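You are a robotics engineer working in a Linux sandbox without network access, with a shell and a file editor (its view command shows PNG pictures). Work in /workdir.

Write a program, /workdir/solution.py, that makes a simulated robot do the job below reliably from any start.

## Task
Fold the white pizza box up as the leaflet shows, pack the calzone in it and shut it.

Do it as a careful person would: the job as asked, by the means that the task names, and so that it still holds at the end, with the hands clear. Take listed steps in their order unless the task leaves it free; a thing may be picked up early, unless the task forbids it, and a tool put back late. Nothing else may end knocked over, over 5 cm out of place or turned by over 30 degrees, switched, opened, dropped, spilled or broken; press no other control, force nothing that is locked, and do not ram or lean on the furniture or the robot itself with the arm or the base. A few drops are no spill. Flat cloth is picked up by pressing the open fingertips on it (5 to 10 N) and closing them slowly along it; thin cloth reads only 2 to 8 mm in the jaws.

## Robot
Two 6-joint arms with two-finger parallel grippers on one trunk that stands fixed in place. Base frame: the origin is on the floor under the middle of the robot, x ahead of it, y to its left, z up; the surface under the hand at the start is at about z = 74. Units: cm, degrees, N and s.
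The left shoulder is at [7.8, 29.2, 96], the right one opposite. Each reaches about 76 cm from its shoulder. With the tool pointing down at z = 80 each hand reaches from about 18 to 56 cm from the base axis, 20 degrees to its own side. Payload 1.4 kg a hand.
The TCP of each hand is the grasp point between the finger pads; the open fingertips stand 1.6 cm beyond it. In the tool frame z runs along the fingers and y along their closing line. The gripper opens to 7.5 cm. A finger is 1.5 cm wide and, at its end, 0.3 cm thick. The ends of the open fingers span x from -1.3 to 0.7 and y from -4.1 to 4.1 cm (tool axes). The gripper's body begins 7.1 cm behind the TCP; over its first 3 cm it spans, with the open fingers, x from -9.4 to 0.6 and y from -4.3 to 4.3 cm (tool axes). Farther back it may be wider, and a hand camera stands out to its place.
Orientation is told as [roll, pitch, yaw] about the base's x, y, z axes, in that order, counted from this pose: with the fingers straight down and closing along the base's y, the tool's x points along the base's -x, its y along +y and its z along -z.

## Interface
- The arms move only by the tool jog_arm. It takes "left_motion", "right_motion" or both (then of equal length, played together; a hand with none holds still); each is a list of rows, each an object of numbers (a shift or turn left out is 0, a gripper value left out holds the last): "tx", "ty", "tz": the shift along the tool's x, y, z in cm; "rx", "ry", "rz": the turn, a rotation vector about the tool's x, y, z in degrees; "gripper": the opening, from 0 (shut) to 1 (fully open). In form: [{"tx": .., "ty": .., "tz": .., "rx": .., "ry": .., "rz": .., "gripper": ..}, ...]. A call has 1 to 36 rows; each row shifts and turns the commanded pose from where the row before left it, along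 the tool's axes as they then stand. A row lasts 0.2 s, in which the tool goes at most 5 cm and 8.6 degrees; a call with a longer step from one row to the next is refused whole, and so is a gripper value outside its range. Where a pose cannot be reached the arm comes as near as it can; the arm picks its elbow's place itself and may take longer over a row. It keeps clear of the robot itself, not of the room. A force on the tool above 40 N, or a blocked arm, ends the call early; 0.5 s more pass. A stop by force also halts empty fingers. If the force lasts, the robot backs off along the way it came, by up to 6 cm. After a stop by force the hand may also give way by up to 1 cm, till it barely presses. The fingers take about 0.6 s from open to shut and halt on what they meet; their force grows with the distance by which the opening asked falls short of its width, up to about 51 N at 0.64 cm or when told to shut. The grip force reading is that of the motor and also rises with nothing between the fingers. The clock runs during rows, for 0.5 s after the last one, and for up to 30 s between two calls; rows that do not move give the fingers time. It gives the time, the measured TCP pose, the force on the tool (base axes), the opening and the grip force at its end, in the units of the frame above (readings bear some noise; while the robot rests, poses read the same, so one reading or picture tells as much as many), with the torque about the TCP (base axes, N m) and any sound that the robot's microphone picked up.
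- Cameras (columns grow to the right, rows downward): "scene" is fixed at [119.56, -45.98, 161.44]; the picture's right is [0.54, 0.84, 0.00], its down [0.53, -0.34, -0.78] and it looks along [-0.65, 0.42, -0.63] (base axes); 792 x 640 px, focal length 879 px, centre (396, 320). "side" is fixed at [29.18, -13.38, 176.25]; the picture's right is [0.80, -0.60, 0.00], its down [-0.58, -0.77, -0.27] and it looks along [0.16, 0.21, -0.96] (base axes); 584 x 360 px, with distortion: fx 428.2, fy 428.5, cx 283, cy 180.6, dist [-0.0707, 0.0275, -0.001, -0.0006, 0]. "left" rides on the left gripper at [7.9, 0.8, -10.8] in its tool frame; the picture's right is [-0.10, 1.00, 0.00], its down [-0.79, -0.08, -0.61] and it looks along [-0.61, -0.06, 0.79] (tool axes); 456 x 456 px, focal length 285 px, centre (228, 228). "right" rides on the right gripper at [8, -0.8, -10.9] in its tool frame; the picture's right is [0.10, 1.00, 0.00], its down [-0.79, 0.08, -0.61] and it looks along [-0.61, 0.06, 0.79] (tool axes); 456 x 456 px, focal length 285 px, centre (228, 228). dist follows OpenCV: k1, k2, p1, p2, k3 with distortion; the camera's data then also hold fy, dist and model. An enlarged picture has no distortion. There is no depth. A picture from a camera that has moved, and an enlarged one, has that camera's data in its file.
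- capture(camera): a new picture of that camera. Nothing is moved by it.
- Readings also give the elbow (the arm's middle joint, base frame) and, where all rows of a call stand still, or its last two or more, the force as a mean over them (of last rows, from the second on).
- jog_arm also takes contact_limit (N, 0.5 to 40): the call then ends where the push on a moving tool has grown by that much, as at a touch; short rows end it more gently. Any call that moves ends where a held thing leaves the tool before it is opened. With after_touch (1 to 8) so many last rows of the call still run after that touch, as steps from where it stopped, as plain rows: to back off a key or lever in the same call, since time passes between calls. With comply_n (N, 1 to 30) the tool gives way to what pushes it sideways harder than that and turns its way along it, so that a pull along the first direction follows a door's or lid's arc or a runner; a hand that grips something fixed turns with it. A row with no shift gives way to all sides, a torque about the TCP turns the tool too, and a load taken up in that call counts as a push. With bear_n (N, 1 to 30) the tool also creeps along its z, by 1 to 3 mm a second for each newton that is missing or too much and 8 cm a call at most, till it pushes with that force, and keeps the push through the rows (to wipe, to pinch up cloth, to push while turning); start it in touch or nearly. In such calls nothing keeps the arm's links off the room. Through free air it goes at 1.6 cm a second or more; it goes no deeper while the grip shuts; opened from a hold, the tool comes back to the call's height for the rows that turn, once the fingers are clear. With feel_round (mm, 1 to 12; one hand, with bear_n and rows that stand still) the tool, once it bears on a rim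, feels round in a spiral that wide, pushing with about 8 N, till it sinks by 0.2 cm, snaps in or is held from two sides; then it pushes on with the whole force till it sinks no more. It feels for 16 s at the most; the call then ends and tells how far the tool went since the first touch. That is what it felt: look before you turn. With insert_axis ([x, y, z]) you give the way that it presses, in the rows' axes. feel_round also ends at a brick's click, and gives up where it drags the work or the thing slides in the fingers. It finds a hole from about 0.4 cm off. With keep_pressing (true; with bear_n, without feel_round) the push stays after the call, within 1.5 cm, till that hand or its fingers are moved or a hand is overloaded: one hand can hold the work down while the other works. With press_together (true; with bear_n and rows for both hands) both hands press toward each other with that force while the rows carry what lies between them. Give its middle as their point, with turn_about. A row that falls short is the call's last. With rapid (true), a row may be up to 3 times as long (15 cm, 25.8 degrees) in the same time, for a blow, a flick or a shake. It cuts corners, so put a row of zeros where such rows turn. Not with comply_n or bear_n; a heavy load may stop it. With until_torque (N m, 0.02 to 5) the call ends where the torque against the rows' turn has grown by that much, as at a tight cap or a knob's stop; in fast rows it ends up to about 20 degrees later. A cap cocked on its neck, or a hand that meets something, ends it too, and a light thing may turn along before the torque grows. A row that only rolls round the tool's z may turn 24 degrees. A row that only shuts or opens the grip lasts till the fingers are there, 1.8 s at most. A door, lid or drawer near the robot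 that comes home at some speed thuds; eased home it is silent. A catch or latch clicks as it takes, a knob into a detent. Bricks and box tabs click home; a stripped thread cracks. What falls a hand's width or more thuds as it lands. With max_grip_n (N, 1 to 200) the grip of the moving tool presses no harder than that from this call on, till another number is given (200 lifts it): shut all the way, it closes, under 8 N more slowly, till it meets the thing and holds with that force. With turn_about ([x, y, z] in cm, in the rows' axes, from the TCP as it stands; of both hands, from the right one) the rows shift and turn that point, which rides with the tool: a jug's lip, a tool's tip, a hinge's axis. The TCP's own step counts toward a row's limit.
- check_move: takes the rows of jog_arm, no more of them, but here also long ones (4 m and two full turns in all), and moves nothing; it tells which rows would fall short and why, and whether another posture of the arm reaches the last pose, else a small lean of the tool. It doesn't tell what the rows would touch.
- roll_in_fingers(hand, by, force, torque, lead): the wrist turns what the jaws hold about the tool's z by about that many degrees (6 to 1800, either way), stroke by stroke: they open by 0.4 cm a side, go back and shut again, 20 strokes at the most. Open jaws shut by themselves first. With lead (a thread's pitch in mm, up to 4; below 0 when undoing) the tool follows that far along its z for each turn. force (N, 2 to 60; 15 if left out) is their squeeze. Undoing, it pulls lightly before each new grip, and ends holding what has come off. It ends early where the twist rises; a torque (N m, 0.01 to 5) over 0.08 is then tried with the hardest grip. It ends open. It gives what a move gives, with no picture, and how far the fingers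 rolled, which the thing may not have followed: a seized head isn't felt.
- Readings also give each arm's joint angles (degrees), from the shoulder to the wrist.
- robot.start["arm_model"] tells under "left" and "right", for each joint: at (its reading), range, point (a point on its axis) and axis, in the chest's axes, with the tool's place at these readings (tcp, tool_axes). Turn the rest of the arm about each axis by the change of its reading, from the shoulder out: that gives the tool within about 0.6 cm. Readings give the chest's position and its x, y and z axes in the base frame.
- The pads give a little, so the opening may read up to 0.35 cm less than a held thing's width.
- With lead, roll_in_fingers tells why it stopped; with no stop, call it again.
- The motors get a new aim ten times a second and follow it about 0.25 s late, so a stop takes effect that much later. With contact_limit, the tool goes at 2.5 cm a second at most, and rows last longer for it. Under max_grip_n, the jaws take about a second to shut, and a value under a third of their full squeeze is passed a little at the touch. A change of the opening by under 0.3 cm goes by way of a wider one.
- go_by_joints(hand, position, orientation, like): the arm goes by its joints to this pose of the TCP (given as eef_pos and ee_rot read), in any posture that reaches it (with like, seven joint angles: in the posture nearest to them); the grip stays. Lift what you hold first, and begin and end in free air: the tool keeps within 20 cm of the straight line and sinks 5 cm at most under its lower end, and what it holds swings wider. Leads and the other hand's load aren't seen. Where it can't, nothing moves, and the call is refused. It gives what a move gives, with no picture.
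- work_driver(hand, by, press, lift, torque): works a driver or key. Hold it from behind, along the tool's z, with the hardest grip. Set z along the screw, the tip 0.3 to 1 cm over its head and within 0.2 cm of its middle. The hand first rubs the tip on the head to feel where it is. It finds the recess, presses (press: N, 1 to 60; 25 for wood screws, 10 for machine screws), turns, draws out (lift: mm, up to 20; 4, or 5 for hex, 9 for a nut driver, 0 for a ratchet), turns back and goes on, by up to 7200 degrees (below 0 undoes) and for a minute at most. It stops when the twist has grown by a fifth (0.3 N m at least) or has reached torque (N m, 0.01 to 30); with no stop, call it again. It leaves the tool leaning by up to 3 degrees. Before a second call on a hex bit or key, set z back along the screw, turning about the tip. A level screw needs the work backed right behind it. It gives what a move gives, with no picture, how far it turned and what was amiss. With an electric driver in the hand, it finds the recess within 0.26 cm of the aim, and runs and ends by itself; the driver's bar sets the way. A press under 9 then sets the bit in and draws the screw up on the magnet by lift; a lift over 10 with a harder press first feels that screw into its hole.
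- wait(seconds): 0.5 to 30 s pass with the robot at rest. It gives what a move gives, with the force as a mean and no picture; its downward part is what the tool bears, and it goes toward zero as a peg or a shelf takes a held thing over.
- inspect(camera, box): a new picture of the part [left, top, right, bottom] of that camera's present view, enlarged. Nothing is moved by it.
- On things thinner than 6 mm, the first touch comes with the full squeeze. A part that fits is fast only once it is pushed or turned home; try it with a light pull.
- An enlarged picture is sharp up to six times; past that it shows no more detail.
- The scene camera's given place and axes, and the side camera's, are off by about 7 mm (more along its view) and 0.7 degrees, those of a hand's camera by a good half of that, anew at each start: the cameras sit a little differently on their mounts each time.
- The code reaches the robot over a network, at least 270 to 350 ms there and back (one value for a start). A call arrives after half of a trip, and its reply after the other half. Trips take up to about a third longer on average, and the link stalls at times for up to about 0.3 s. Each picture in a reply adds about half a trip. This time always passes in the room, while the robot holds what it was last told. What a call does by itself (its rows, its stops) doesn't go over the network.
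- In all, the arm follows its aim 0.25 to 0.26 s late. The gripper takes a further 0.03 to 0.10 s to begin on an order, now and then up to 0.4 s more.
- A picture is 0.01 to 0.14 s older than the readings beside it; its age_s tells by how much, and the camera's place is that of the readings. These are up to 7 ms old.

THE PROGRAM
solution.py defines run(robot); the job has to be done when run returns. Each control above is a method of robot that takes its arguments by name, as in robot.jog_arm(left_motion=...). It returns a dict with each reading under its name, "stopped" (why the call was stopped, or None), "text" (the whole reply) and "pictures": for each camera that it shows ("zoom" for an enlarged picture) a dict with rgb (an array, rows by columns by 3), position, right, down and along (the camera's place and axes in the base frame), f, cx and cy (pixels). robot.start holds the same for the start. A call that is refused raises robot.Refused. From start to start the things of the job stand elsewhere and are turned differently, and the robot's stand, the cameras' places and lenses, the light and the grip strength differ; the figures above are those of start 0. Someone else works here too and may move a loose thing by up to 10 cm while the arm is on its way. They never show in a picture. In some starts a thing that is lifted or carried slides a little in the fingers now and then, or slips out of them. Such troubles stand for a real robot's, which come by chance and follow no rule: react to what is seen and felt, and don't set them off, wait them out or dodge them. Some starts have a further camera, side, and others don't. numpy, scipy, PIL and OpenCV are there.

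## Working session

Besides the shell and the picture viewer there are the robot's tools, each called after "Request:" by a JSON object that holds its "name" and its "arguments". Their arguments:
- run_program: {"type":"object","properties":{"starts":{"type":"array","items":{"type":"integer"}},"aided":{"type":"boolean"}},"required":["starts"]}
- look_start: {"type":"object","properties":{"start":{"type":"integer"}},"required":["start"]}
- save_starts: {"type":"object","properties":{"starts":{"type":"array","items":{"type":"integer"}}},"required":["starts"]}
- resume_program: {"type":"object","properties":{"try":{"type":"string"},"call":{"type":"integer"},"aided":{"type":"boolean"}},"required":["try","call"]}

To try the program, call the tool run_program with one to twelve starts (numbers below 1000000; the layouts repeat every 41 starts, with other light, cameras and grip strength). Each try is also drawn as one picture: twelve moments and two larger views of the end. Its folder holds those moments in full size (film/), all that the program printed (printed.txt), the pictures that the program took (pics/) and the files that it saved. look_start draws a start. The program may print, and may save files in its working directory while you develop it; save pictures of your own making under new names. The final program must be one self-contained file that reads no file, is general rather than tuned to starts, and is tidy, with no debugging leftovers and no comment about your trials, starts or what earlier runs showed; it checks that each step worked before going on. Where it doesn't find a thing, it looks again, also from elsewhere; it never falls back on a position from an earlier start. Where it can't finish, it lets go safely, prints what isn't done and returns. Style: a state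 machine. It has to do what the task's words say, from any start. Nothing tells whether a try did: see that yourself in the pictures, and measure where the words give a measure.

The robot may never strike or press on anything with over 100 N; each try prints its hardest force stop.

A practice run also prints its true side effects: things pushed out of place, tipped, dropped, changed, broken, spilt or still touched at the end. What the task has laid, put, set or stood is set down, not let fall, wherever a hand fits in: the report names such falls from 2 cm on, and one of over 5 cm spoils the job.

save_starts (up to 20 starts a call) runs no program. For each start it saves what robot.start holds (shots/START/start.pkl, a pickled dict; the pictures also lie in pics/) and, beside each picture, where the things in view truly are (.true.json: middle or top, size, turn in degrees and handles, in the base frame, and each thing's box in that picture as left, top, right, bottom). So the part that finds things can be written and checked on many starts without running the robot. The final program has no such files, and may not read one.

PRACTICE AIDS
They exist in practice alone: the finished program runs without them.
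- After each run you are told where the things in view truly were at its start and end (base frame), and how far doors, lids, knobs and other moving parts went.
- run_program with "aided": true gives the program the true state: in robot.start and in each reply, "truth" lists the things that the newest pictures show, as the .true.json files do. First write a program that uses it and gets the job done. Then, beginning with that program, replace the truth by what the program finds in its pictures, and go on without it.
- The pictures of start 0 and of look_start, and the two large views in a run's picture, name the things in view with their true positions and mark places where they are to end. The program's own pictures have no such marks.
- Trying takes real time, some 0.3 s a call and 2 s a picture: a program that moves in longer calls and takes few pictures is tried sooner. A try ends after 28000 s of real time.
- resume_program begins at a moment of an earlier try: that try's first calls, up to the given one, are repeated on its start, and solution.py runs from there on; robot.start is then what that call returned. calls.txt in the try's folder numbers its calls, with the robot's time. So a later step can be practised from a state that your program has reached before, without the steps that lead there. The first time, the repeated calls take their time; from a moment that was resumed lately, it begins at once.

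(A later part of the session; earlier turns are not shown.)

```bash
cd /workdir; cat src/f_work.py src/j_work.py
```

```text
# ---------------------------------------------------------------- working with one hand while the other holds

PIN_FORCE = 16.0
SLIDE_FORCE = 9.0
HOVER = 8.5
EASY = 5.5
PARKING = np.array([(swing, -22, 100, 70, 90, 0) for swing in (0, 20, 40, 60, 80)], float)
# The box before a stroke, the ways to do it, the ways to hold the card down meanwhile, the panels that the
# fingers may touch, the room that those sweep, and the points under which the table has to be.
Stroke = namedtuple('Stroke', 'box ways pins touched swept borne near', defaults=[()])


def pin_ways(spots, costs):
    """Shut fingers come down on one of some spots of the card and press on it."""
    axes = attitudes((0, 20, 40), 8, 6)
    tips = spots[:, None] + Z * bulge(axes, -Z)[:, None]
    tips = tips[:, :, None] + Z * np.array([HOVER, 3, 0, 0])[:, None]
    cost = np.asarray(costs)[:, None] + (lean_of(axes) / 35) ** 2
    return Ways(tips.reshape(-1, 4, 3), np.tile(axes, (len(spots), 1, 1))[:, None], np.zeros(4),
                -Z * np.array([0, 0, 0, PIN_FORCE])[:, None], cost.ravel())


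class Bench:
    """Both arms at work on the box, among the things that are to stay as they are."""

    def __init__(self, hands):
        self.hands, self.arms = hands, hands.arms
        self.box = self.leaflet = self.board = self.edge = self.pin = None
        self.whim, self.random = 0.0, np.random.default_rng(0)

    @property
    def things(self):
        return leaflet_blocks(self.leaflet) + board_blocks(self.board)

    def travel(self, hand, end, gap, grip=FULL_GRIP, polite=True):
        """Take a free hand to a posture; the other makes way if it has to and can."""
        hands, arm, other = self.hands, self.arms[hand], OTHER[hand]

        def find():
            return route(arm, hands.joints(hand), end, gap, self.things, self.box.blocks(), hands.shells(other))

        stops = find()
        if stops is None and polite and not (self.pin and self.pin.hand == other):
            self.park(other, arm.shells(np.linspace(hands.joints(hand), end, 6), gap))
            stops = find()
        if stops is None:
            raise Trouble(f'no clear way for the {hand} arm')
        path, last = [], hands.joints(hand)
        for stop in stops:
            count = int(np.abs(stop - last).max() / 3) + 2
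            path += [Pose(*arm.pose(q), gap, NO_FORCE) for q in np.linspace(last, stop, count)[1:]]
            last = stop
        hands.settle(hand)
        hands.move(hand, thinned(path), 4.5, max_grip_n=grip)
        hands.settle(hand)

    def park(self, hand, shells):
        """Draw an arm up and back, well clear of these shells of the other."""
        if self.pin and self.pin.hand == hand:
            self.unpin()
        arm, gap = self.arms[hand], self.hands.goal[hand].gap
        places = PARKING * [1 if hand == 'left' else -1, 1, 1, 1, 1, 1]
        room = np.minimum(arm_gap(arm.shells(places, gap)[:, None], shells).min(1) - 6,
                          clearance(arm.balls(places, gap), self.things, self.box.blocks()))
        place = places[np.argmax(np.minimum(room, 3) - np.abs(places[:, 0]) / 60)]
        if np.abs(self.hands.joints(hand) - place).max() > 8:
            self.travel(hand, place, gap, polite=False)

    def approach(self, plan):
        self.travel(plan.hand, plan.q[0], plan.path[0].gap)

    def on_table(self, points):
        """How far points lie inside the table's near edge."""
        return points @ self.edge[0] - self.edge[1]

    def choose(self, stroke):
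        """The cost of a stroke, the best plan for it, and that for the hand that holds the card down."""
        if self.on_table(stroke.borne).min() < 1:
            return np.inf, None, None
        best, card = (np.inf, None, None), stroke.box.blocks(stroke.touched)
        ways = stroke.ways._replace(cost=stroke.ways.cost + self.whim * self.random.random(len(stroke.ways.cost)))
        for hand in HANDS:
            works = feasible(self.arms[hand], ways, self.things, card, stroke.swept, 30)
            if works and works[0].cost < best[0]:
                choice = (works[0].cost, works[0], None)
                if stroke.pins:
                    pins = feasible(self.arms[OTHER[hand]], stroke.pins, self.things, stroke.near or stroke.box.blocks(), most=600)
                    moments = np.arange(len(stroke.pins.gaps) - len(stroke.ways.gaps), len(stroke.pins.gaps))
                    choice = best_pair(works, pins, np.maximum(moments, 3))
                best = min(best, choice, key=lambda choice: choice[0])
        return best

    def places(self):
        """The places that the box can be slid to in a straight line, and the effort of each."""
        box = self.box
        steps = np.array(list(itertools.product(range(-21, 22, 3), range(-21, 22, 3), range(-48, 49, 8))), float)
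        rim = (box.rim() - box.middle)
        stand = box.at(np.array([-6, 6, 6, -6]), np.array([-6, -6, 6, 6])) - box.middle

        def room(steps):
            spin, middle = inverse(turn(Z, steps[:, 2])), (box.middle + steps * [1, 1, 0])[:, None]
            points = middle + rim @ spin
            return np.stack([block_gap(points, self.things).min(1) - 2.0, block_gap(points, [BEAM]).min(1) - 1.5,
                             np.linalg.norm(points[..., :2], axis=-1).min(1) - COLUMN - 1.5,
                             self.on_table(middle + stand @ spin).min(1) - 1.0], -1)

        now = np.minimum(room(np.zeros((1, 3))), 0)
        for share in (1, 0.5, 0.25, 0.75):
            steps = steps[(room(steps * share) >= now * (1 - share) - 0.1).all(1)]
        effort = np.hypot(np.hypot(steps[:, 0], steps[:, 1]) / 10, steps[:, 2] / 25)
        return [(effort[k], Box(box.middle + steps[k] * [1, 1, 0], box.yaw + steps[k, 2], box.angles))
                for k in np.argsort(effort) if effort[k] > 0]

    def better_place(self, rate):
        """A place at which rate(box, limit) is lower and the plans that take the box there; None if it may stay."""
        best = (rate(self.box, np.inf), None, None)
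        if best[0] < EASY:
            return None
        for effort, box in self.places():
            if effort + 1.5 >= best[0]:
                break
            cost = rate(box, best[0] - effort - 0.5) + effort + 0.5
            plans = (self.carry_plans(box) or self.slide_plans(box)) if cost < best[0] else None
            if plans:
                best = (cost, box, plans)
        if not np.isfinite(best[0]):
            raise Trouble('there is no place for the box where the arms reach it')
        return best[1] and best[1:]

    def rate(self, strokes, box, limit):
        """The cost of the hardest of these strokes on a box, as far as it is under the limit."""
        worst = 0
        for stroke in strokes:
            worst = max(worst, self.choose(stroke(box))[0])
            if worst >= limit:
                break
        return worst

    def carry_plans(self, goal):
        """A plan for one hand to take a standing wall and draw the box to another place by it."""
        stops = [self.box.toward(goal, share) for share in (0, 0, 0, 0.25, 0.5, 0.75, 1, 1, 1)]
        heights = np.array([HOVER - 2.5, 0, 0, 0.4, 0.4, 0.4, 0, 0, HOVER - 2.5])[:, None]
        gaps = np.array([4, 4, 0, 0, 0, 0, 0, 3, 3.0])
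        plans = []
        for name in ('left side', 'right side', 'front wall'):
            if abs(self.box.angles[name] - 90) > 22:
                continue
            frames = [box.frame(name) for box in stops]
            hinge, out = PANELS[name].hinge, PANELS[name].out
            along = np.cross(out, Z)
            choices = list(itertools.product((0, -3.5, 3.5), range(-40, 41, 10), (1, -1)))
            tips = [[shift + axes @ (hinge + out * 2.6 + along * place) for axes, shift in frames] + Z * heights
                    for place, _, _ in choices]
            axes = [np.array([axes for axes, _ in frames]) @ tool(along * sin(tilt) - out * cos(tilt), Z * flip)
                    for _, tilt, flip in choices]
            ways = Ways(np.array(tips), np.array(axes), gaps, np.zeros((len(stops), 3)),
                        np.array([(place / 5) ** 2 + (tilt / 35) ** 2 for place, tilt, _ in choices]))
            card = {k: stops[k].blocks([name, 'wall top', 'inner wall']) for k in (1, 7)}
            plans += [plan for hand in HANDS for plan in feasible(self.arms[hand], ways, self.things, [])
                      if all((block_gap(plan.balls[k], card[k]) - RADII).min() > 0.3 for k in card)]
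        return sorted(plans, key=lambda plan: plan.cost)[:1]

    def make_way(self, plan):
        """Park the other arm if it is near the path of this plan."""
        if arm_gap(plan.shells, self.hands.shells(OTHER[plan.hand])).min() < 7:
            self.park(OTHER[plan.hand], plan.shells)

    def slide_plans(self, goal):
        """Plans for both hands to press on the card, well apart, and take it to another place."""
        stops = [self.box.toward(goal, share) for share in (0, 0, 0, 0, 0.25, 0.5, 0.75, 1, 1, 1)]
        heights = np.array([HOVER, 3, 0, 0, 0, 0, 0, 0, 0, HOVER])
        forces = -Z * SLIDE_FORCE * np.array([0, 0, 0, 1, 1, 1, 1, 1, 0, 0])[:, None]
        axes = attitudes((0, 20, 40), 8, 6)
        spots = np.array(list(itertools.product((-4.5, 0, 4.5), (-5, 0, 5))) + [
            (u, v) for v, name in ((-12, 'front wall'), (12, 'back wall')) for u in (-4, 4)
            if abs(self.box.angles[name]) < 4])
        tracks = np.stack([box.at(*spots.T, CARD) for box in stops], 1)
        tracks = tracks[self.on_table(tracks).min(1) > 2]
        tips = (tracks + Z * heights[:, None])[:, None] + Z * bulge(axes, -Z)[:, None, None]
        ways = Ways(tips.reshape(-1, len(stops), 3), np.tile(axes, (len(tracks), 1, 1))[:, None], np.zeros(len(stops)),
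                    forces, np.tile((lean_of(axes) / 35) ** 2, len(tracks)))
        card = {k: stops[k].blocks() for k in (2, 7)}
        plans = [[plan for plan in feasible(self.arms[hand], ways, self.things, [], most=150)
                  if all((block_gap(plan.balls[k], card[k]) - RADII).min() > 0 for k in card)] for hand in HANDS]
        if not all(plans):
            return None
        left, right = (np.array([plan.balls[2, 0] for plan in side]) for side in plans)
        apart = np.linalg.norm(left[:, None] - right, axis=-1)
        cost, *pair = best_pair(*plans, np.arange(len(stops)), np.where(apart > 9, np.maximum(4 - apart / 4, 0) ** 2, np.inf))
        return pair if np.isfinite(cost) else None

    def unpin(self):
        if self.pin:
            pin, self.pin = self.pin, None
            if arm_gap(pin.shells, self.hands.shells(OTHER[pin.hand])).min() < ARM_ROOM:
                self.pin = pin
                self.park(OTHER[pin.hand], pin.shells)
                self.pin = None
            self.hands.play({pin.hand: pin.path[2::-1]})
            self.hands.settle(pin.hand)


def with_drag(path):
    """A path for sliding, with the force that the table's friction takes."""
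    return [pose._replace(force=pose.force + unit(pose.tip - path[k - 1].tip) * 0.5 * SLIDE_FORCE * (4 <= k < 8))
            for k, pose in enumerate(path)]


def thinned(path):
    """Every pose of a dense path that a row at full speed would end on."""
    kept = [path[0]]
    for pose, after in zip(path[1:], path[2:]):
        if Hands.rows_for(kept[-1], after, 4.5) > 1:
            kept.append(pose)
    return kept + path[-1:]


# ---------------------------------------------------------------- looking and doing

LOOKOUTS = np.array([(swing, -22, 100, 85, 90, 0) for swing in (0, -40, -20, 20)], float)
# The line of sight, in a hand camera's axes, to the part of its picture that the fingers leave free.
FREE_SIGHT = unit([0, -0.36, 1])


def mirrored(q, hand):
    return q * [1 if hand == 'left' else -1, 1, 1, 1, 1, 1]


def shut_jaws(pose, gap=0.0):
    return pose._replace(gap=gap)


class Worker(Bench):
    """The bench with eyes: it finds things, and aims each stroke by what it sees just before."""

    def __init__(self, robot):
        super().__init__(Hands(robot))
        self.eyes = Eyes(self.hands)
        self.contents = []

    def lookout(self, posture):
        """Both arms go to a posture that is high and near their shoulders; gives their pictures from there."""
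        paths = {hand: [Pose(*arm.pose(q), JAWS, NO_FORCE) for q in np.linspace(self.hands.joints(hand), mirrored(posture, hand), 9)[1:]]
                 for hand, arm in self.arms.items()}
        trouble = self.hands.play(paths, 4.5)
        if trouble:
            raise Trouble(f'the arms were stopped: {trouble}')
        for hand in HANDS:
            self.hands.settle(hand)
        return [self.eyes.take(hand) for hand in HANDS]

    def outlooks(self, hand, targets, distances, most=40):
        """Plans for a hand to have one of the targets in the free part of its camera's picture."""
        axes = attitudes((0, 20, 40), 8, 12)
        position, camera = self.eyes.mounted(hand, np.zeros(3), axes)
        tips = np.array([target - position - camera @ FREE_SIGHT * distance for target in targets for distance in distances])
        axes = np.tile(axes, (len(tips), 1, 1))
        tips = tips.reshape(-1, 3)
        high = tips[:, 2] > TABLE + HOVER
        ways = Ways(tips[high, None], axes[high, None], np.zeros(1), np.zeros((1, 3)), self.random.random(high.sum()))
        room = [block._replace(half=block.half + 2) for block in self.things + self.box.blocks()]
        return feasible(self.arms[hand], ways, room, [], most=most)

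    def in_sight(self, plan, points):
        """Which of these points the camera has in the free part of its picture at a plan's start."""
        position, axes = self.eyes.mounted(plan.hand, *plan.path[0][:2])
        local = (points - position) @ axes
        x, y = (local[:, :2] / np.maximum(local[:, 2:], 0.01)).T
        return (np.abs(x) < 0.76) & (y > -0.76) & (y < np.minimum(np.abs(x) - 0.25, 0.3))

    def view_from_elsewhere(self, box, names, views):
        """A hand's picture of some panels, from another side than these views."""
        target = np.concatenate([box.outline(name) for name in names]).mean(0)
        sides = unit(np.array([view.position for view in views if view.camera in HANDS] + [target - Z]) - target)

        def merit(plan):
            position = self.eyes.mounted(plan.hand, *plan.path[0][:2])[0]
            edges = edges_of(box, position, NAMES if 'base' in names else names)
            return (np.sqrt(edges.weights @ self.in_sight(plan, edges.points)) * min(1 - (sides @ unit(position - target)).max(), 0.15)
                    / (1 + np.abs(plan.q[0] - self.hands.joints(plan.hand)).max() / 200))

        plans = [plan for hand in HANDS for plan in self.outlooks(hand, [target], (22, 30), 25)]
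        if not plans:
            raise Trouble('no hand can look at the box')
        plan = max(plans, key=merit)
        self.approach(plan)
        return self.eyes.take(plan.hand, self.screens)

    @property
    def screens(self):
        """What may stand between a camera and the box."""
        return leaflet_blocks(self.leaflet) + self.contents

    def fixed_views(self, box, margin):
        points = box.rim()
        return [self.eyes.take(camera, self.screens, points + unit(points - box.middle) * margin) for camera in self.eyes.fixed]

    def look(self, expected, loose=()):
        """Find the box, which should be as expected but for its loose creases; look from elsewhere until that is sure."""
        self.unpin()
        self.box = expected
        views = [self.eyes.take(hand, self.screens) for hand in HANDS] + self.fixed_views(expected, 3)
        fit = self.eyes.locate(views, expected, loose)
        if 'base' in fit.unsure:
            views = views[:2] + self.fixed_views(expected, 14)
            fit = self.eyes.search(views, expected, loose)
        for _ in range(3):
            if 'base' not in fit.unsure:
                self.box = fit.box
            if not fit.unsure:
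                return
            views.append(self.view_from_elsewhere(self.box, fit.unsure, views))
            fit = self.eyes.search(views, expected, loose) if 'base' in fit.unsure else self.eyes.locate(views, expected, loose, fit.box)
        if 'base' in fit.unsure:
            raise Trouble('the box is not to be seen')
        self.box = fit.box

    def aim(self, plan, ways):
        """With a hand at a plan's start, see that the box is still there; gives the plan's path for the box as it is."""
        views = [self.eyes.take(plan.hand, self.screens)]
        fit = self.eyes.locate(views, self.box, shift=0.4)
        if fit.unsure:
            views += self.fixed_views(self.box, 3)
            fit = self.eyes.locate(views, self.box, shift=0.4)
        if 'base' in fit.unsure or np.abs(numbers_of(fit.box) - numbers_of(self.box)).max() > 15 or np.linalg.norm(fit.box.middle - self.box.middle) > 1.5:
            raise Trouble('the box is not as it was')
        self.box = fit.box
        view, first = views[0], plan.path[1]
        astray = view.slack[3:] + np.cross(np.radians(view.slack[:3]), first.tip - view.pivot)
        return nearest_path(ways(self.box), first, -astray)

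    def arrange(self, rate):
        """Take the box, if need be, to a place for which rate(box, limit) is low."""
        for _ in range(3):
            move = self.better_place(rate)
            if not move:
                return
            goal, plans = move
            (self.slide if len(plans) > 1 else self.carry)(plans)
            self.look(goal)
            if rate(self.box, np.inf) < np.inf:
                return

    def carry(self, plans):
        plan, = plans
        hand, hands = plan.hand, self.hands
        self.make_way(plan)
        self.approach(plan)
        path = self.aim(plan, self.carried(plan))
        hands.move(hand, path[1:2], 2)
        hands.move(hand, path[2:3] * 5 + path[3:7], 1.5, max_grip_n=30)
        hands.move(hand, path[7:8] * 4 + path[8:], 2)
        hands.settle(hand)

    def carried(self, plan):
        """A plan's ways as they are for a box that lies a little differently."""
        middle = self.box.middle
        return lambda box: plan.ways._replace(tips=plan.ways.tips + box.middle - middle)

    def slide(self, plans):
        hands = self.hands
        self.make_way(plans[0])
        for plan in plans:
            self.approach(plan)
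        self.aim(plans[0], self.carried(plans[0]))
        paths = {plan.hand: with_drag(plan.path) for plan in plans}
        for first, last in ((1, 2), (2, 4), (4, 8), (8, 10)):
            part = {hand: path[first:last] for hand, path in paths.items()}
            if first == 4:
                hands.track(part, free=Z)
            elif hands.play(part, 1.5 if first == 2 else 3):
                raise Trouble('sliding the box was stopped')
            if first in (1, 8):
                for hand in HANDS:
                    hands.settle(hand)

    def begin(self, stroke, *later):
        """Get ready for stroke(box): the box within reach for it and later ones, one hand holding it if need be.

        Gives the other hand, which is then at the stroke's start, its path, and the path of the one that holds.
        """
        hands, held = self.hands, None
        self.arrange(partial(self.rate, (stroke, *later)))
        _, work, pin = self.choose(stroke(self.box))
        if work is None:
            raise Trouble('the arms do not reach there')
        self.make_way(pin or work)
        if pin:
            self.approach(pin)
            pin.path = held = self.aim(pin, lambda box: stroke(box).pins)
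            hands.move(pin.hand, held[1:2])
            hands.settle(pin.hand)
            self.pin = pin
            hands.move(pin.hand, held[2:4], 1.5)
        self.approach(work)
        return work.hand, self.aim(work, lambda box: stroke(box).ways), held

    def come_down(self, hand, path):
        self.hands.move(hand, path[1:2])
        self.hands.settle(hand)

    def break_crease(self, name):
        """Pinch a flat panel's edge up."""
        hands = self.hands
        hand, path, _ = self.begin(partial(pinch, name=name))
        self.come_down(hand, path)
        hands.move(hand, [path[2], path[3], path[3]], 1.0)
        hands.move(hand, [shut_jaws(pose) for pose in path[3:4] * 5 + path[4:8]], 1.5, max_grip_n=14)
        hands.move(hand, [path[7]._replace(force=path[7].force * 0.3)] * 5 + path[8:], 2.5, max_grip_n=FULL_GRIP)
        hands.settle(hand)
        self.look(self.box.folded({name: 22}), [name])

    def sweep(self, stroke, name, hold, rest):
        """Fold a panel well past where it is to rest, hold it there, and let it spring back."""
        hands = self.hands
        hand, path, _ = self.begin(stroke)
        self.come_down(hand, path)
        hands.move(hand, path[2:5], 1.0)
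        hands.track({hand: path[5:]})
        hands.wait(hold)
        back = [pose._replace(force=NO_FORCE, tip=pose.tip - unit(pose.force) * 0.3) for pose in path[:6:-1]]
        hands.move(hand, back + path[:1], 1.8)
        hands.settle(hand)
        self.look(self.box.folded({name: rest}), [name])

    def let_go(self):
        """Take both hands out of whatever they are in, and up."""
        for hand in sorted(HANDS, key=lambda hand: bool(self.pin and self.pin.hand == hand)):
            gap = self.hands.opening(hand)
            self.hands.settle(hand, gap + 1.5 if gap > 0.15 else 0)
            here = self.hands.goal[hand]
            rise = TABLE + HOVER + 1.5 - here.tip[2]
            if rise > 2:
                out = here._replace(tip=here.tip - here.axes[:, 2] * min(rise, 3))
                self.hands.play({hand: [here] * 4 + [out, out._replace(tip=np.r_[out.tip[:2], here.tip[2] + rise])]}, 2, max_grip_n=FULL_GRIP)
                self.hands.settle(hand)
        self.pin = None


def nearest_path(ways, pose, shift):
    """Of some ways, the one whose second pose is nearest to this, shifted."""
    axes = np.broadcast_to(ways.axes, ways.tips.shape + (3,))
    k = np.argmin(np.linalg.norm(ways.tips[:, 1] - pose.tip, axis=-1) + 10 * np.linalg.norm(axes[:, 1] - pose.axes, axis=(1, 2)))
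    return [Pose(*pose) for pose in zip(ways.tips[k] + shift, axes[k], ways.gaps, ways.forces)]
```

```bash
cd /workdir; cat src/g_folds.py
```

```text
# ---------------------------------------------------------------- strokes on the card

def ray(out, fold, degrees):
    """The way that a panel points from its crease when it is folded so far."""
    degrees = np.asarray(degrees, float)[..., None]
    return out * cos(degrees) + fold * sin(degrees)


def pinch_ways(box, name, places=(0, -3, 3)):
    """One fingertip presses on the card while the other pinches a flat panel's edge up, which breaks its crease."""
    hinge, out, _ = box.crease(name)
    along = np.cross(out, Z)
    rolls = np.array([-3, -3, -3, -3, 0, 15, 30, 45, 45, 45, 0])
    rises = np.array([HOVER, 2, 0, 0, 0, 0, 0, 0, 0.5, 2.5, HOVER])
    forces = -Z * np.array([0, 0, 0, 18, 18, 18, 18, 18, 0, 0, 0])[:, None]
    tips, axes, cost = [], [], []
    for place, tilt, flip in itertools.product(places, range(-40, 41, 10), (1, -1)):
        upright = tool(leaning(along, tilt), out * flip)
        middle = hinge + along * place + out * (width(name) + 0.6 - JAWS / 2) + Z * 0.75 * abs(sin(tilt))
        inner = middle - out * JAWS / 2 + Z * CARD / 2
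        rolled = turn(along, np.maximum(rolls, 0) * (rises < HOVER))
        tips.append(inner + apply(rolled, middle - inner) + Z * rises[:, None] + out * np.r_[[0] * 9, 1, 2][:, None])
        axes.append(turn(along, rolls) @ upright)
        cost.append((tilt / 25) ** 2 + (place / 5) ** 2)
    return Ways(np.array(tips), np.array(axes), np.full(len(rolls), JAWS), forces, np.array(cost))


def sweep_ways(box, name, top, push, places=(0, -3, 3)):
    """Shut fingers take the raised edge of a panel up on their flank, and then over its crease with their tip."""
    hinge, out, _ = box.crease(name)
    edge, begin = width(name), box.angles[name]
    axes = attitudes((15, 25, 35, 45, 55))
    wedge = overhang(axes, -out)
    axes, wedge = axes[wedge > 0], wedge[wedge > 0]
    angles = np.r_[[begin] * 4, np.arange(begin, top - 8, 13), top]
    rays, normals = ray(out, Z, angles), ray(out, Z, angles + 90)
    flank = np.maximum(angles, 90 - wedge[:, None])
    facing = ray(out, Z, flank + 90)
    lap = np.clip(edge * sin(begin) - 0.45 - bulge(axes, -Z), 0.3, 1.2)[:, None] + 0 * angles
    tips = hinge + rays * edge - ray(out, Z, flank) * lap[..., None] - normals * CARD / 2
    tips = tips - facing * bulge(axes[:, None], facing)[..., None]
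    tips[:, :4] += out * np.array([1.8, 1.8, 1.3, 0.3])[:, None] + Z * np.array([HOVER - 1, 2, 0, 0])[:, None]
    forces = normals * np.interp(angles, (begin, begin + 20), (1, push))[:, None]
    forces = (forces - rays * np.interp(angles, (35, 80), (2.0, 0))[:, None]) * (np.arange(len(angles)) > 3)[:, None]
    tips = tips + (np.cross(out, Z) * np.array(places)[:, None])[:, None, None]
    cost = ((wedge - 10) / 15) ** 2 + (lean_of(axes) / 45) ** 2 + (np.array(places)[:, None] / 5) ** 2
    return Ways(tips.reshape(-1, len(forces), 3), np.tile(axes, (len(places), 1, 1))[:, None], np.zeros(len(forces)),
                forces, cost.ravel())


def ear_ways(box, name, top=158, push=2.0):
    """A fingertip takes an ear round low down, where its push does not tip the side wall over."""
    hinge, out, fold = box.crease(name)
    up = np.cross(out, fold) * np.sign(np.cross(out, fold)[2])
    angles = np.r_[[min(box.angles[name], 60)] * 3, np.linspace(min(box.angles[name], 60), top, 11), top, top]
    backs = np.r_[2.2, 2.2, 1.6, [0] * 11, 1.5, 2.5]
    normals, rays = ray(out, fold, angles + 90), ray(out, fold, angles)
    contact = hinge + rays * 4.4 + up * 1.5
    contact[:, 2] = TABLE + np.maximum(contact[:, 2] - TABLE - 0.3, 1.2) + np.r_[HOVER, 2.5, [0] * 12, 0.5, HOVER - 1]
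    base = attitudes((0, 15, 30, 45), 8, 12)[:, None]
    wanted = np.interp(angles, (60, 100, 130), (-18, -12, 0))
    tilt = np.zeros((len(base), len(angles)))
    spindles = np.cross(-up, normals)
    for _ in range(4):
        axes = Rotation.from_rotvec(np.radians(tilt)[..., None].reshape(-1, 1) * np.tile(spindles, (len(base), 1)))
        axes = axes.as_matrix().reshape(tilt.shape + (3, 3)) @ base
        tilt = np.maximum(tilt + wanted - overhang(axes, normals), 0)
    behind = CARD / 2 + backs + bulge(axes, normals) + 3.8 * np.tan(np.radians(np.maximum(-overhang(axes, normals), 0)))
    tips = contact - normals * behind[..., None] + Z * bulge(axes, -Z)[..., None]
    forces = normals * push * (backs == 0)[:, None]
    cost = (lean_of(axes).max(1) / 40) ** 2 + (tilt.max(1) / 40) ** 2
    cost += (np.minimum(overhang(axes, normals), 0) ** 2).mean(1) / 12 ** 2
    return Ways(tips, axes, np.zeros(len(angles)), forces, cost)


def seat_ways(box, name):
    """The jaws take an ear and push it down to the base, which draws its side wall upright."""
    side = PANELS[name].parent
    stops = [box.folded({side: angle}) for angle in [box.angles[side]] * 3 + [91] * 4]
    spot = PANELS[name].hinge + PANELS[side].out * 3.3 + PANELS[name].out * 4.0
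    tips = np.array([shift + axes @ spot for axes, shift in (stop.frame(name) for stop in stops)])
    tips += Z * np.array([HOVER - 2.5, 0, 0, 0, 0, 0, HOVER - 2.5])[:, None]
    across = box.frame(name)[0][:, 2]
    choices = list(itertools.product(range(-40, 41, 10), (-15, 0, 15), (1, -1)))
    axes = np.array([tool(-Z, across * flip) @ turn(Y, tilt) @ turn(X, lean) for tilt, lean, flip in choices])
    cost = np.array([(tilt / 30) ** 2 + (lean / 12) ** 2 for tilt, lean, _ in choices])
    return Ways(np.tile(tips, (len(axes), 1, 1)), axes[:, None], np.array([3, 3, 0, 0, 0, 2.5, 2.5]),
                -Z * np.array([0, 0, 0, 7, 0, 0, 0])[:, None], cost)


def inner_edge(box, wall, top, inner):
    """The middle of the inner wall's edge, with the three front creases folded so far."""
    axes, shift = box.folded({'front wall': wall, 'wall top': top, 'inner wall': inner}).frame('inner wall')
    return shift + axes @ [0, -20.37, -CARD / 2]


def bend_of(box):
    return box.angles['wall top'] + box.angles['inner wall']


def raise_ways(box, places=(0, -3, 3)):
    """Shut fingers wedge in deep under the inner wall and lift the front wall by it.

    Then they push on close to the wall top, so that its crease is the one that gives.
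    """
    wall, top, inner = (box.angles[name] for name in carried_by('front wall'))
    stages = [(wall, top, inner)] * 4 + [(wall, top + 5, max(inner + 5, 39 - top))]
    stages += [(angle, top + 10, max(inner + 10, np.interp(angle, (0, 22), (34, 50)) - top))
               for angle in (6, 13, 22, 35, 50, 65, 80, 92) if angle > wall + 3]
    lifted = len(stages)
    stages += [(92, angle, stages[-1][2]) for angle in np.linspace(stages[-1][1], 102 - stages[-1][2], 5)[1:]]
    walls, slopes = np.array(stages)[:, 0], np.sum(stages, 1)
    axes = attitudes((15, 25, 35, 45, 55))
    wedge = overhang(axes, box.v)
    axes, wedge = axes[wedge > 8], wedge[wedge > 8]
    flank = np.maximum(slopes, 90 - wedge[:, None])
    facing = ray(-box.v, Z, flank + 90)
    edges = np.array([inner_edge(box, *stage) for stage in stages])
    lap = (edges[:, 2] - TABLE - 0.5 - bulge(axes, -Z)[:, None]) / sin(np.minimum(flank, 90))
    tips = edges - ray(-box.v, Z, flank) * np.minimum(lap, 4.0)[..., None]
    tips -= facing * bulge(axes[:, None], facing)[..., None]
    tips[:, :4] += -box.v * np.array([1.8, 1.8, 1.3, 0.3])[:, None] + Z * np.array([HOVER, 2, 0, 0])[:, None]
    forces = ray(-box.v, Z, walls + 110) * np.interp(walls, (0, 13), (2, 4.5))[:, None]
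    forces[:5], forces[lifted:] = 0, ray(-box.v, Z, slopes[lifted:] + 80) * np.array([10, 13, 14, 14])[:, None]
    tips = tips + (box.u * np.array(places)[:, None])[:, None, None]
    cost = ((wedge - 22) / 15) ** 2 + (lean_of(axes) / 45) ** 2 + (np.array(places)[:, None] / 5) ** 2
    return Ways(tips.reshape(-1, len(forces), 3), np.tile(axes, (len(places), 1, 1))[:, None], np.zeros(len(forces)),
                forces, cost.ravel())


def roll_ways(box):
    """One finger rolls the inner wall over the ears and down, while the other backs the front wall."""
    flank = max(box.angles['front wall'] + bend_of(box), 80)
    touch = inner_edge(box, *(box.angles[name] for name in carried_by('front wall'))) - ray(-box.v, Z, flank) * 2.3
    clear = touch - ray(-box.v, Z, flank + 90) * 1.8
    # The leading fingertip's v and height, the lean of the tool, and the push inward and downward.
    vs, heights, leans, inward, downward = np.array([
        (-9.0, 7.8, 30, 1.5, 0), (-7.2, 7.5, 30, 2, 1), (-5.9, 6.8, 30, 3, 3), (-5.7, 5.8, 30, 3, 6),
        (-5.7, 4.7, 26, 3, 6), (-6.0, 3.7, 19, 3, 6), (-6.6, 2.8, 11, 3, 6), (-7.3, 2.1, 4, 3, 7),
        (-7.9, 1.7, 0, 3, 8), (-8.3, 1.5, 0, 3, 9)]).T
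    leads = np.concatenate([[clear + Z * 5, clear + Z * 2, clear, touch], box.at(0, vs, heights)])
    leans = np.r_[[leans[0]] * 4, leans]
    gaps = np.r_[[4.1] * 6, (vs[2:] + 9.4) / cos(leans[6:])]
    closing = ray(box.v, Z, leans)
    tips = leads - closing * gaps[:, None] / 2
    forces = np.concatenate([np.zeros((4, 3)), box.v * inward[:, None] - Z * downward[:, None]])
    upright = tool(leaning(box.v, leans), closing)
    choices = list(itertools.product(range(-40, 41, 10), (0, 180)))
    axes = np.array([upright @ turn(Y, tilt) @ turn(Z, flip) for tilt, flip in choices])
    tilts = np.array(choices)[:, 0]
    return Ways(tips + 0.75 * np.abs(sin(tilts))[:, None, None] * Z, axes, gaps, forces, (tilts / 25) ** 2)


def spots_on(box, us, vs, best, more=()):
    us, vs = np.array(list(itertools.product(us, vs)) + list(more)).T
    return pin_ways(box.at(us, vs, CARD), (np.hypot(us - best[0], vs - best[1]) / 8) ** 2)


def pinch(box, name):
    hinge, out, _ = box.crease(name)
    return Stroke(box, pinch_ways(box, name), None, carried_by(name), (), hinge + out * np.array([[-2], [width(name) + 1]]))


def side_sweep(box, name, top):
    s = PANELS[name].out[0]
    return Stroke(box, sweep_ways(box, name, top, 5), spots_on(box, [s, -s, -3 * s], [-5, 0, 5], (-2 * s, 0)),
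                  carried_by(name), (), box.at(np.array([-5, 5]), 0))


def ear_sweep(box, name):
    side = PANELS[name].parent
    s, e = PANELS[side].out[0], PANELS[name].out[1]
    pins = spots_on(box, [-4.5, 0, 4.5], [-5 * e, 0, 4 * e], (0, 0), [(-4 * s, 12 * e), (-4, -12 * e), (4, -12 * e)])
    return Stroke(box, ear_ways(box, name), pins, carried_by(side), (), box.at(np.array([-5, 5]), 0))


def front_stroke(box, ways):
    touched = carried_by('front wall') + ['left front ear', 'right front ear']
    swept = box.folded({'front wall': 90}).blocks(set(PANELS) - {'front wall'})
    return Stroke(box, ways(box), spots_on(box, [-4, 0, 4], [1, 3, 5], (0, 2)), touched, swept,
                  box.at(np.array([-5, 5]), 0))


def seat(box, side):
    return Stroke(box, seat_ways(box, f'{side} front ear'), None, carried_by(f'{side} side'), (), box.at(np.array([-5, 5]), -8))


def lid_sweep(box, name, top):
    out = PANELS[name].out
    middle = PANELS[name].hinge - out * 9.5
    spots = [(middle + out * a + np.cross(out, Z) * b)[:2] for a in (-3, 0, 1.5) for b in (-4, 0, 4)]
    pins = spots_on(box, [], [], middle[:2], spots)
    return Stroke(box, sweep_ways(box, name, top, 5), pins, [name], (), box.at(*np.array([middle, PANELS[name].hinge]).T))


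def lid_stages(box, slopes):
    """The box with its lid at these slopes: the back wall rises first, then the lid's own crease gives."""
    wall, lid = box.angles['back wall'], box.angles['lid']
    return [box.folded({'back wall': min(slope - lid, 90), 'lid': max(lid, slope - 90)})
            for slope in np.maximum(slopes, wall + lid)]


def slope_of(box):
    return box.angles['back wall'] + box.angles['lid']


def hoist_ways(box, top=58):
    """The jaws take a standing wing and lift the lid by it; the wing turns between the pads."""
    slopes = np.maximum(np.r_[0, 0, 0, np.linspace(0, top, 7)[1:], top, top], slope_of(box))
    stages = lid_stages(box, slopes)
    gaps = np.r_[3, 3, [0] * 7, 2.5, 2.5]
    tips, axes, cost = [], [], []
    for side, far, first, last, flip in itertools.product(SIDES, (21.5, 24), range(-40, 21, 15), range(-20, 31, 10), (1, -1)):
        frames = [stage.frame(f'{side} lid wing') for stage in stages]
        poses = np.array([tool(leaning(box.v, lean), normal[:, 2] * flip) for lean, (normal, _) in
                          zip(np.interp(slopes, (0, top), (first, last)), frames)])
        way = np.array([shift + normal @ [10.2 * SIDES[side], far, 0] for normal, shift in frames])
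        way[0] += Z * (HOVER - 1)
        way[-1] -= poses[-1][:, 2] * 4
        tips.append(way)
        axes.append(poses)
        cost.append((first / 35) ** 2 + (last / 60) ** 2)
    ways = Ways(np.array(tips), np.array(axes), gaps, np.zeros((len(slopes), 3)), np.array(cost))
    return clear_of(ways, [stage.blocks(['left lid wing', 'right lid wing']) for stage in stages], 0)


# The slope of the lid; v and height of the tucking fingertip; how far up its flank the flap's edge lies; its push.
TUCK = np.array([(154, -11.4, 6.9, 2, 0), (154, -10.0, 6.9, 3, 1), (154, -8.5, 6.9, 2, 2), (155, -7.3, 6.9, 1.5, 2),
                 (159, -7.2, 6.8, 0.6, 2), (163, -7.1, 6.7, 0, 2), (166, -7.3, 6.6, 0, 2), (170, -7.6, 6.6, 0, 1.5),
                 (172, -10.5, 7.2, 0, 0), (176, -12, 8, 0, 0), (180, -13, 10, 0, 0), (180, -13, 12, 0, 0)])


def push_ways(box, places=(0, -3, 3)):
    """Shut fingers come from behind the lid and push it shut, with their flank on its edge and then with their tip."""
    begin = slope_of(box)
    slopes = np.r_[[begin] * 3, np.arange(begin, TUCK[0, 0] - 4, 10), TUCK[0, 0], TUCK[:, 0]]
    edges = np.array([shift + axes @ [0, 31.79, -CARD / 2] for axes, shift in
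                      (stage.frame('lid') for stage in lid_stages(box, slopes))])
    axes = attitudes((15, 25, 35, 45, 55))
    wedge = overhang(axes, -box.v)
    axes, wedge = axes[wedge > 10], wedge[wedge > 10]
    flank = np.maximum(slopes, 90 - wedge[:, None])
    facing = ray(box.v, Z, flank + 90)
    tips = edges - ray(box.v, Z, flank) * np.minimum(edges[:, 2:] - TABLE - 1.2, 3.5) - facing * bulge(axes[:, None], facing)[..., None]
    tips[:, :3] += box.v * np.array([3.5, 3, 1.2])[:, None] + Z * np.array([8, 0, 0])[:, None]
    tips[:, -1] += Z * 7
    forces = ray(box.v, Z, slopes + 90) * np.r_[0, 0, 0, 0, [1.2] * (len(slopes) - 6), 6, 0][:, None]
    tips = tips + (box.u * np.array(places)[:, None])[:, None, None]
    cost = ((wedge - 30) / 25) ** 2 + (lean_of(axes) / 45) ** 2 + (np.array(places)[:, None] / 4) ** 2
    return Ways(tips.reshape(-1, len(forces), 3), np.tile(axes, (len(places), 1, 1))[:, None], np.zeros(len(forces)),
                forces, cost.ravel())


def tuck_ways(box):
    """Shut fingertips back the front wall while the lid comes over; then their flank bends its flap in behind that wall."""
    _, vs, heights, laps, pushes = np.r_[[(0, -13.5, 10.5, 0, 0), (0, -12.3, 3.2, 0, 0), (0, -9.9, 3.2, 0, 0),
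                                          (0, -9.4, 3.2, 0, 0)], TUCK].T
    axes = attitudes((15, 25, 35, 45, 55))
    wedge = overhang(axes, box.v)
    axes, wedge = axes[(wedge > 8) & (wedge < 32)], wedge[(wedge > 8) & (wedge < 32)]
    ahead = laps * np.tan(np.radians(wedge))[:, None] - bulge(axes, box.v)[:, None]
    return Ways(box.at(0, vs + ahead, heights), axes[:, None], np.zeros(len(vs)), box.v * pushes[:, None],
                ((wedge - 20) / 12) ** 2 + (lean_of(axes) / 45) ** 2)


def hoist(box):
    return Stroke(box, hoist_ways(box), spots_on(box, [-4, 0, 4], [-4, -1, 2], (0, -1)), carried_by('lid'), (),
                  box.at(np.array([-5, 5]), 0), lid_stages(box, [65])[0].blocks())


def shut(box):
    return Stroke(box, push_ways(box), tuck_ways(box), carried_by('lid'), (), box.at(np.array([-5, 5]), 0),
                  box.blocks(carried_by('front wall')))


BOARD = 1.2
# Where the calzone lies: the middle of its underside, and the bearing of its length.
Lie = namedtuple('Lie', 'foot yaw')


def pick_ways(calzone):
    """The jaws come down on both long sides of the calzone, and lift it."""
    choices = np.array(list(itertools.product((0, -1.5, 1.5), (0, -12, 12), range(-60, 61, 10), range(-24, 25, 6), (0, 180))))
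    place, skew, tilt, lean, flip = choices.T
    axes = turn(Z, calzone.yaw + skew) @ turn(X, lean) @ turn(Y, tilt) @ turn(Z, flip) @ DOWN
    low = 0.35 + JAWS / 2 * np.abs(axes[:, 2, 1]) + 0.75 * np.abs(axes[:, 2, 0])
    tips = calzone.foot + level(calzone.yaw) * place[:, None] + Z * low[:, None] + axes[..., 2] * [0.8, 0.8, 0]
    back = unit(Z - axes[..., 2])
    tips = np.stack([tips + back * 7.5, tips + back * 3, tips, tips + back * 8], 1)
    cost = (place / 2) ** 2 + (skew / 14) ** 2 + (tilt / 45) ** 2 + (lean / 9) ** 2
    return Ways(tips, axes[:, None], np.full(4, JAWS), np.zeros((4, 3)), cost)


def put_ways(box, grip, calzone):
    """The calzone, which lay there when it was gripped so, goes down on the base in any direction."""
    rolls = turn(Z, np.arange(0, 360, 10))
    spots = box.at(0, np.array([0, -1.2, 1.2]), CARD)
    tips = spots[:, None] + apply(rolls, grip.tip - calzone.foot)
    tips = tips[:, :, None] + Z * np.array([9.5, 2, 0, 0, 9.5])[:, None]
    axes = np.tile(rolls @ grip.axes, (len(spots), 1, 1))[:, None]
    return Ways(tips.reshape(-1, 5, 3), axes, np.array([5.5, 5.5, 5.5, JAWS, JAWS]), np.zeros((5, 3)),
                np.repeat([0, 0.5, 0.5], len(rolls)))
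```

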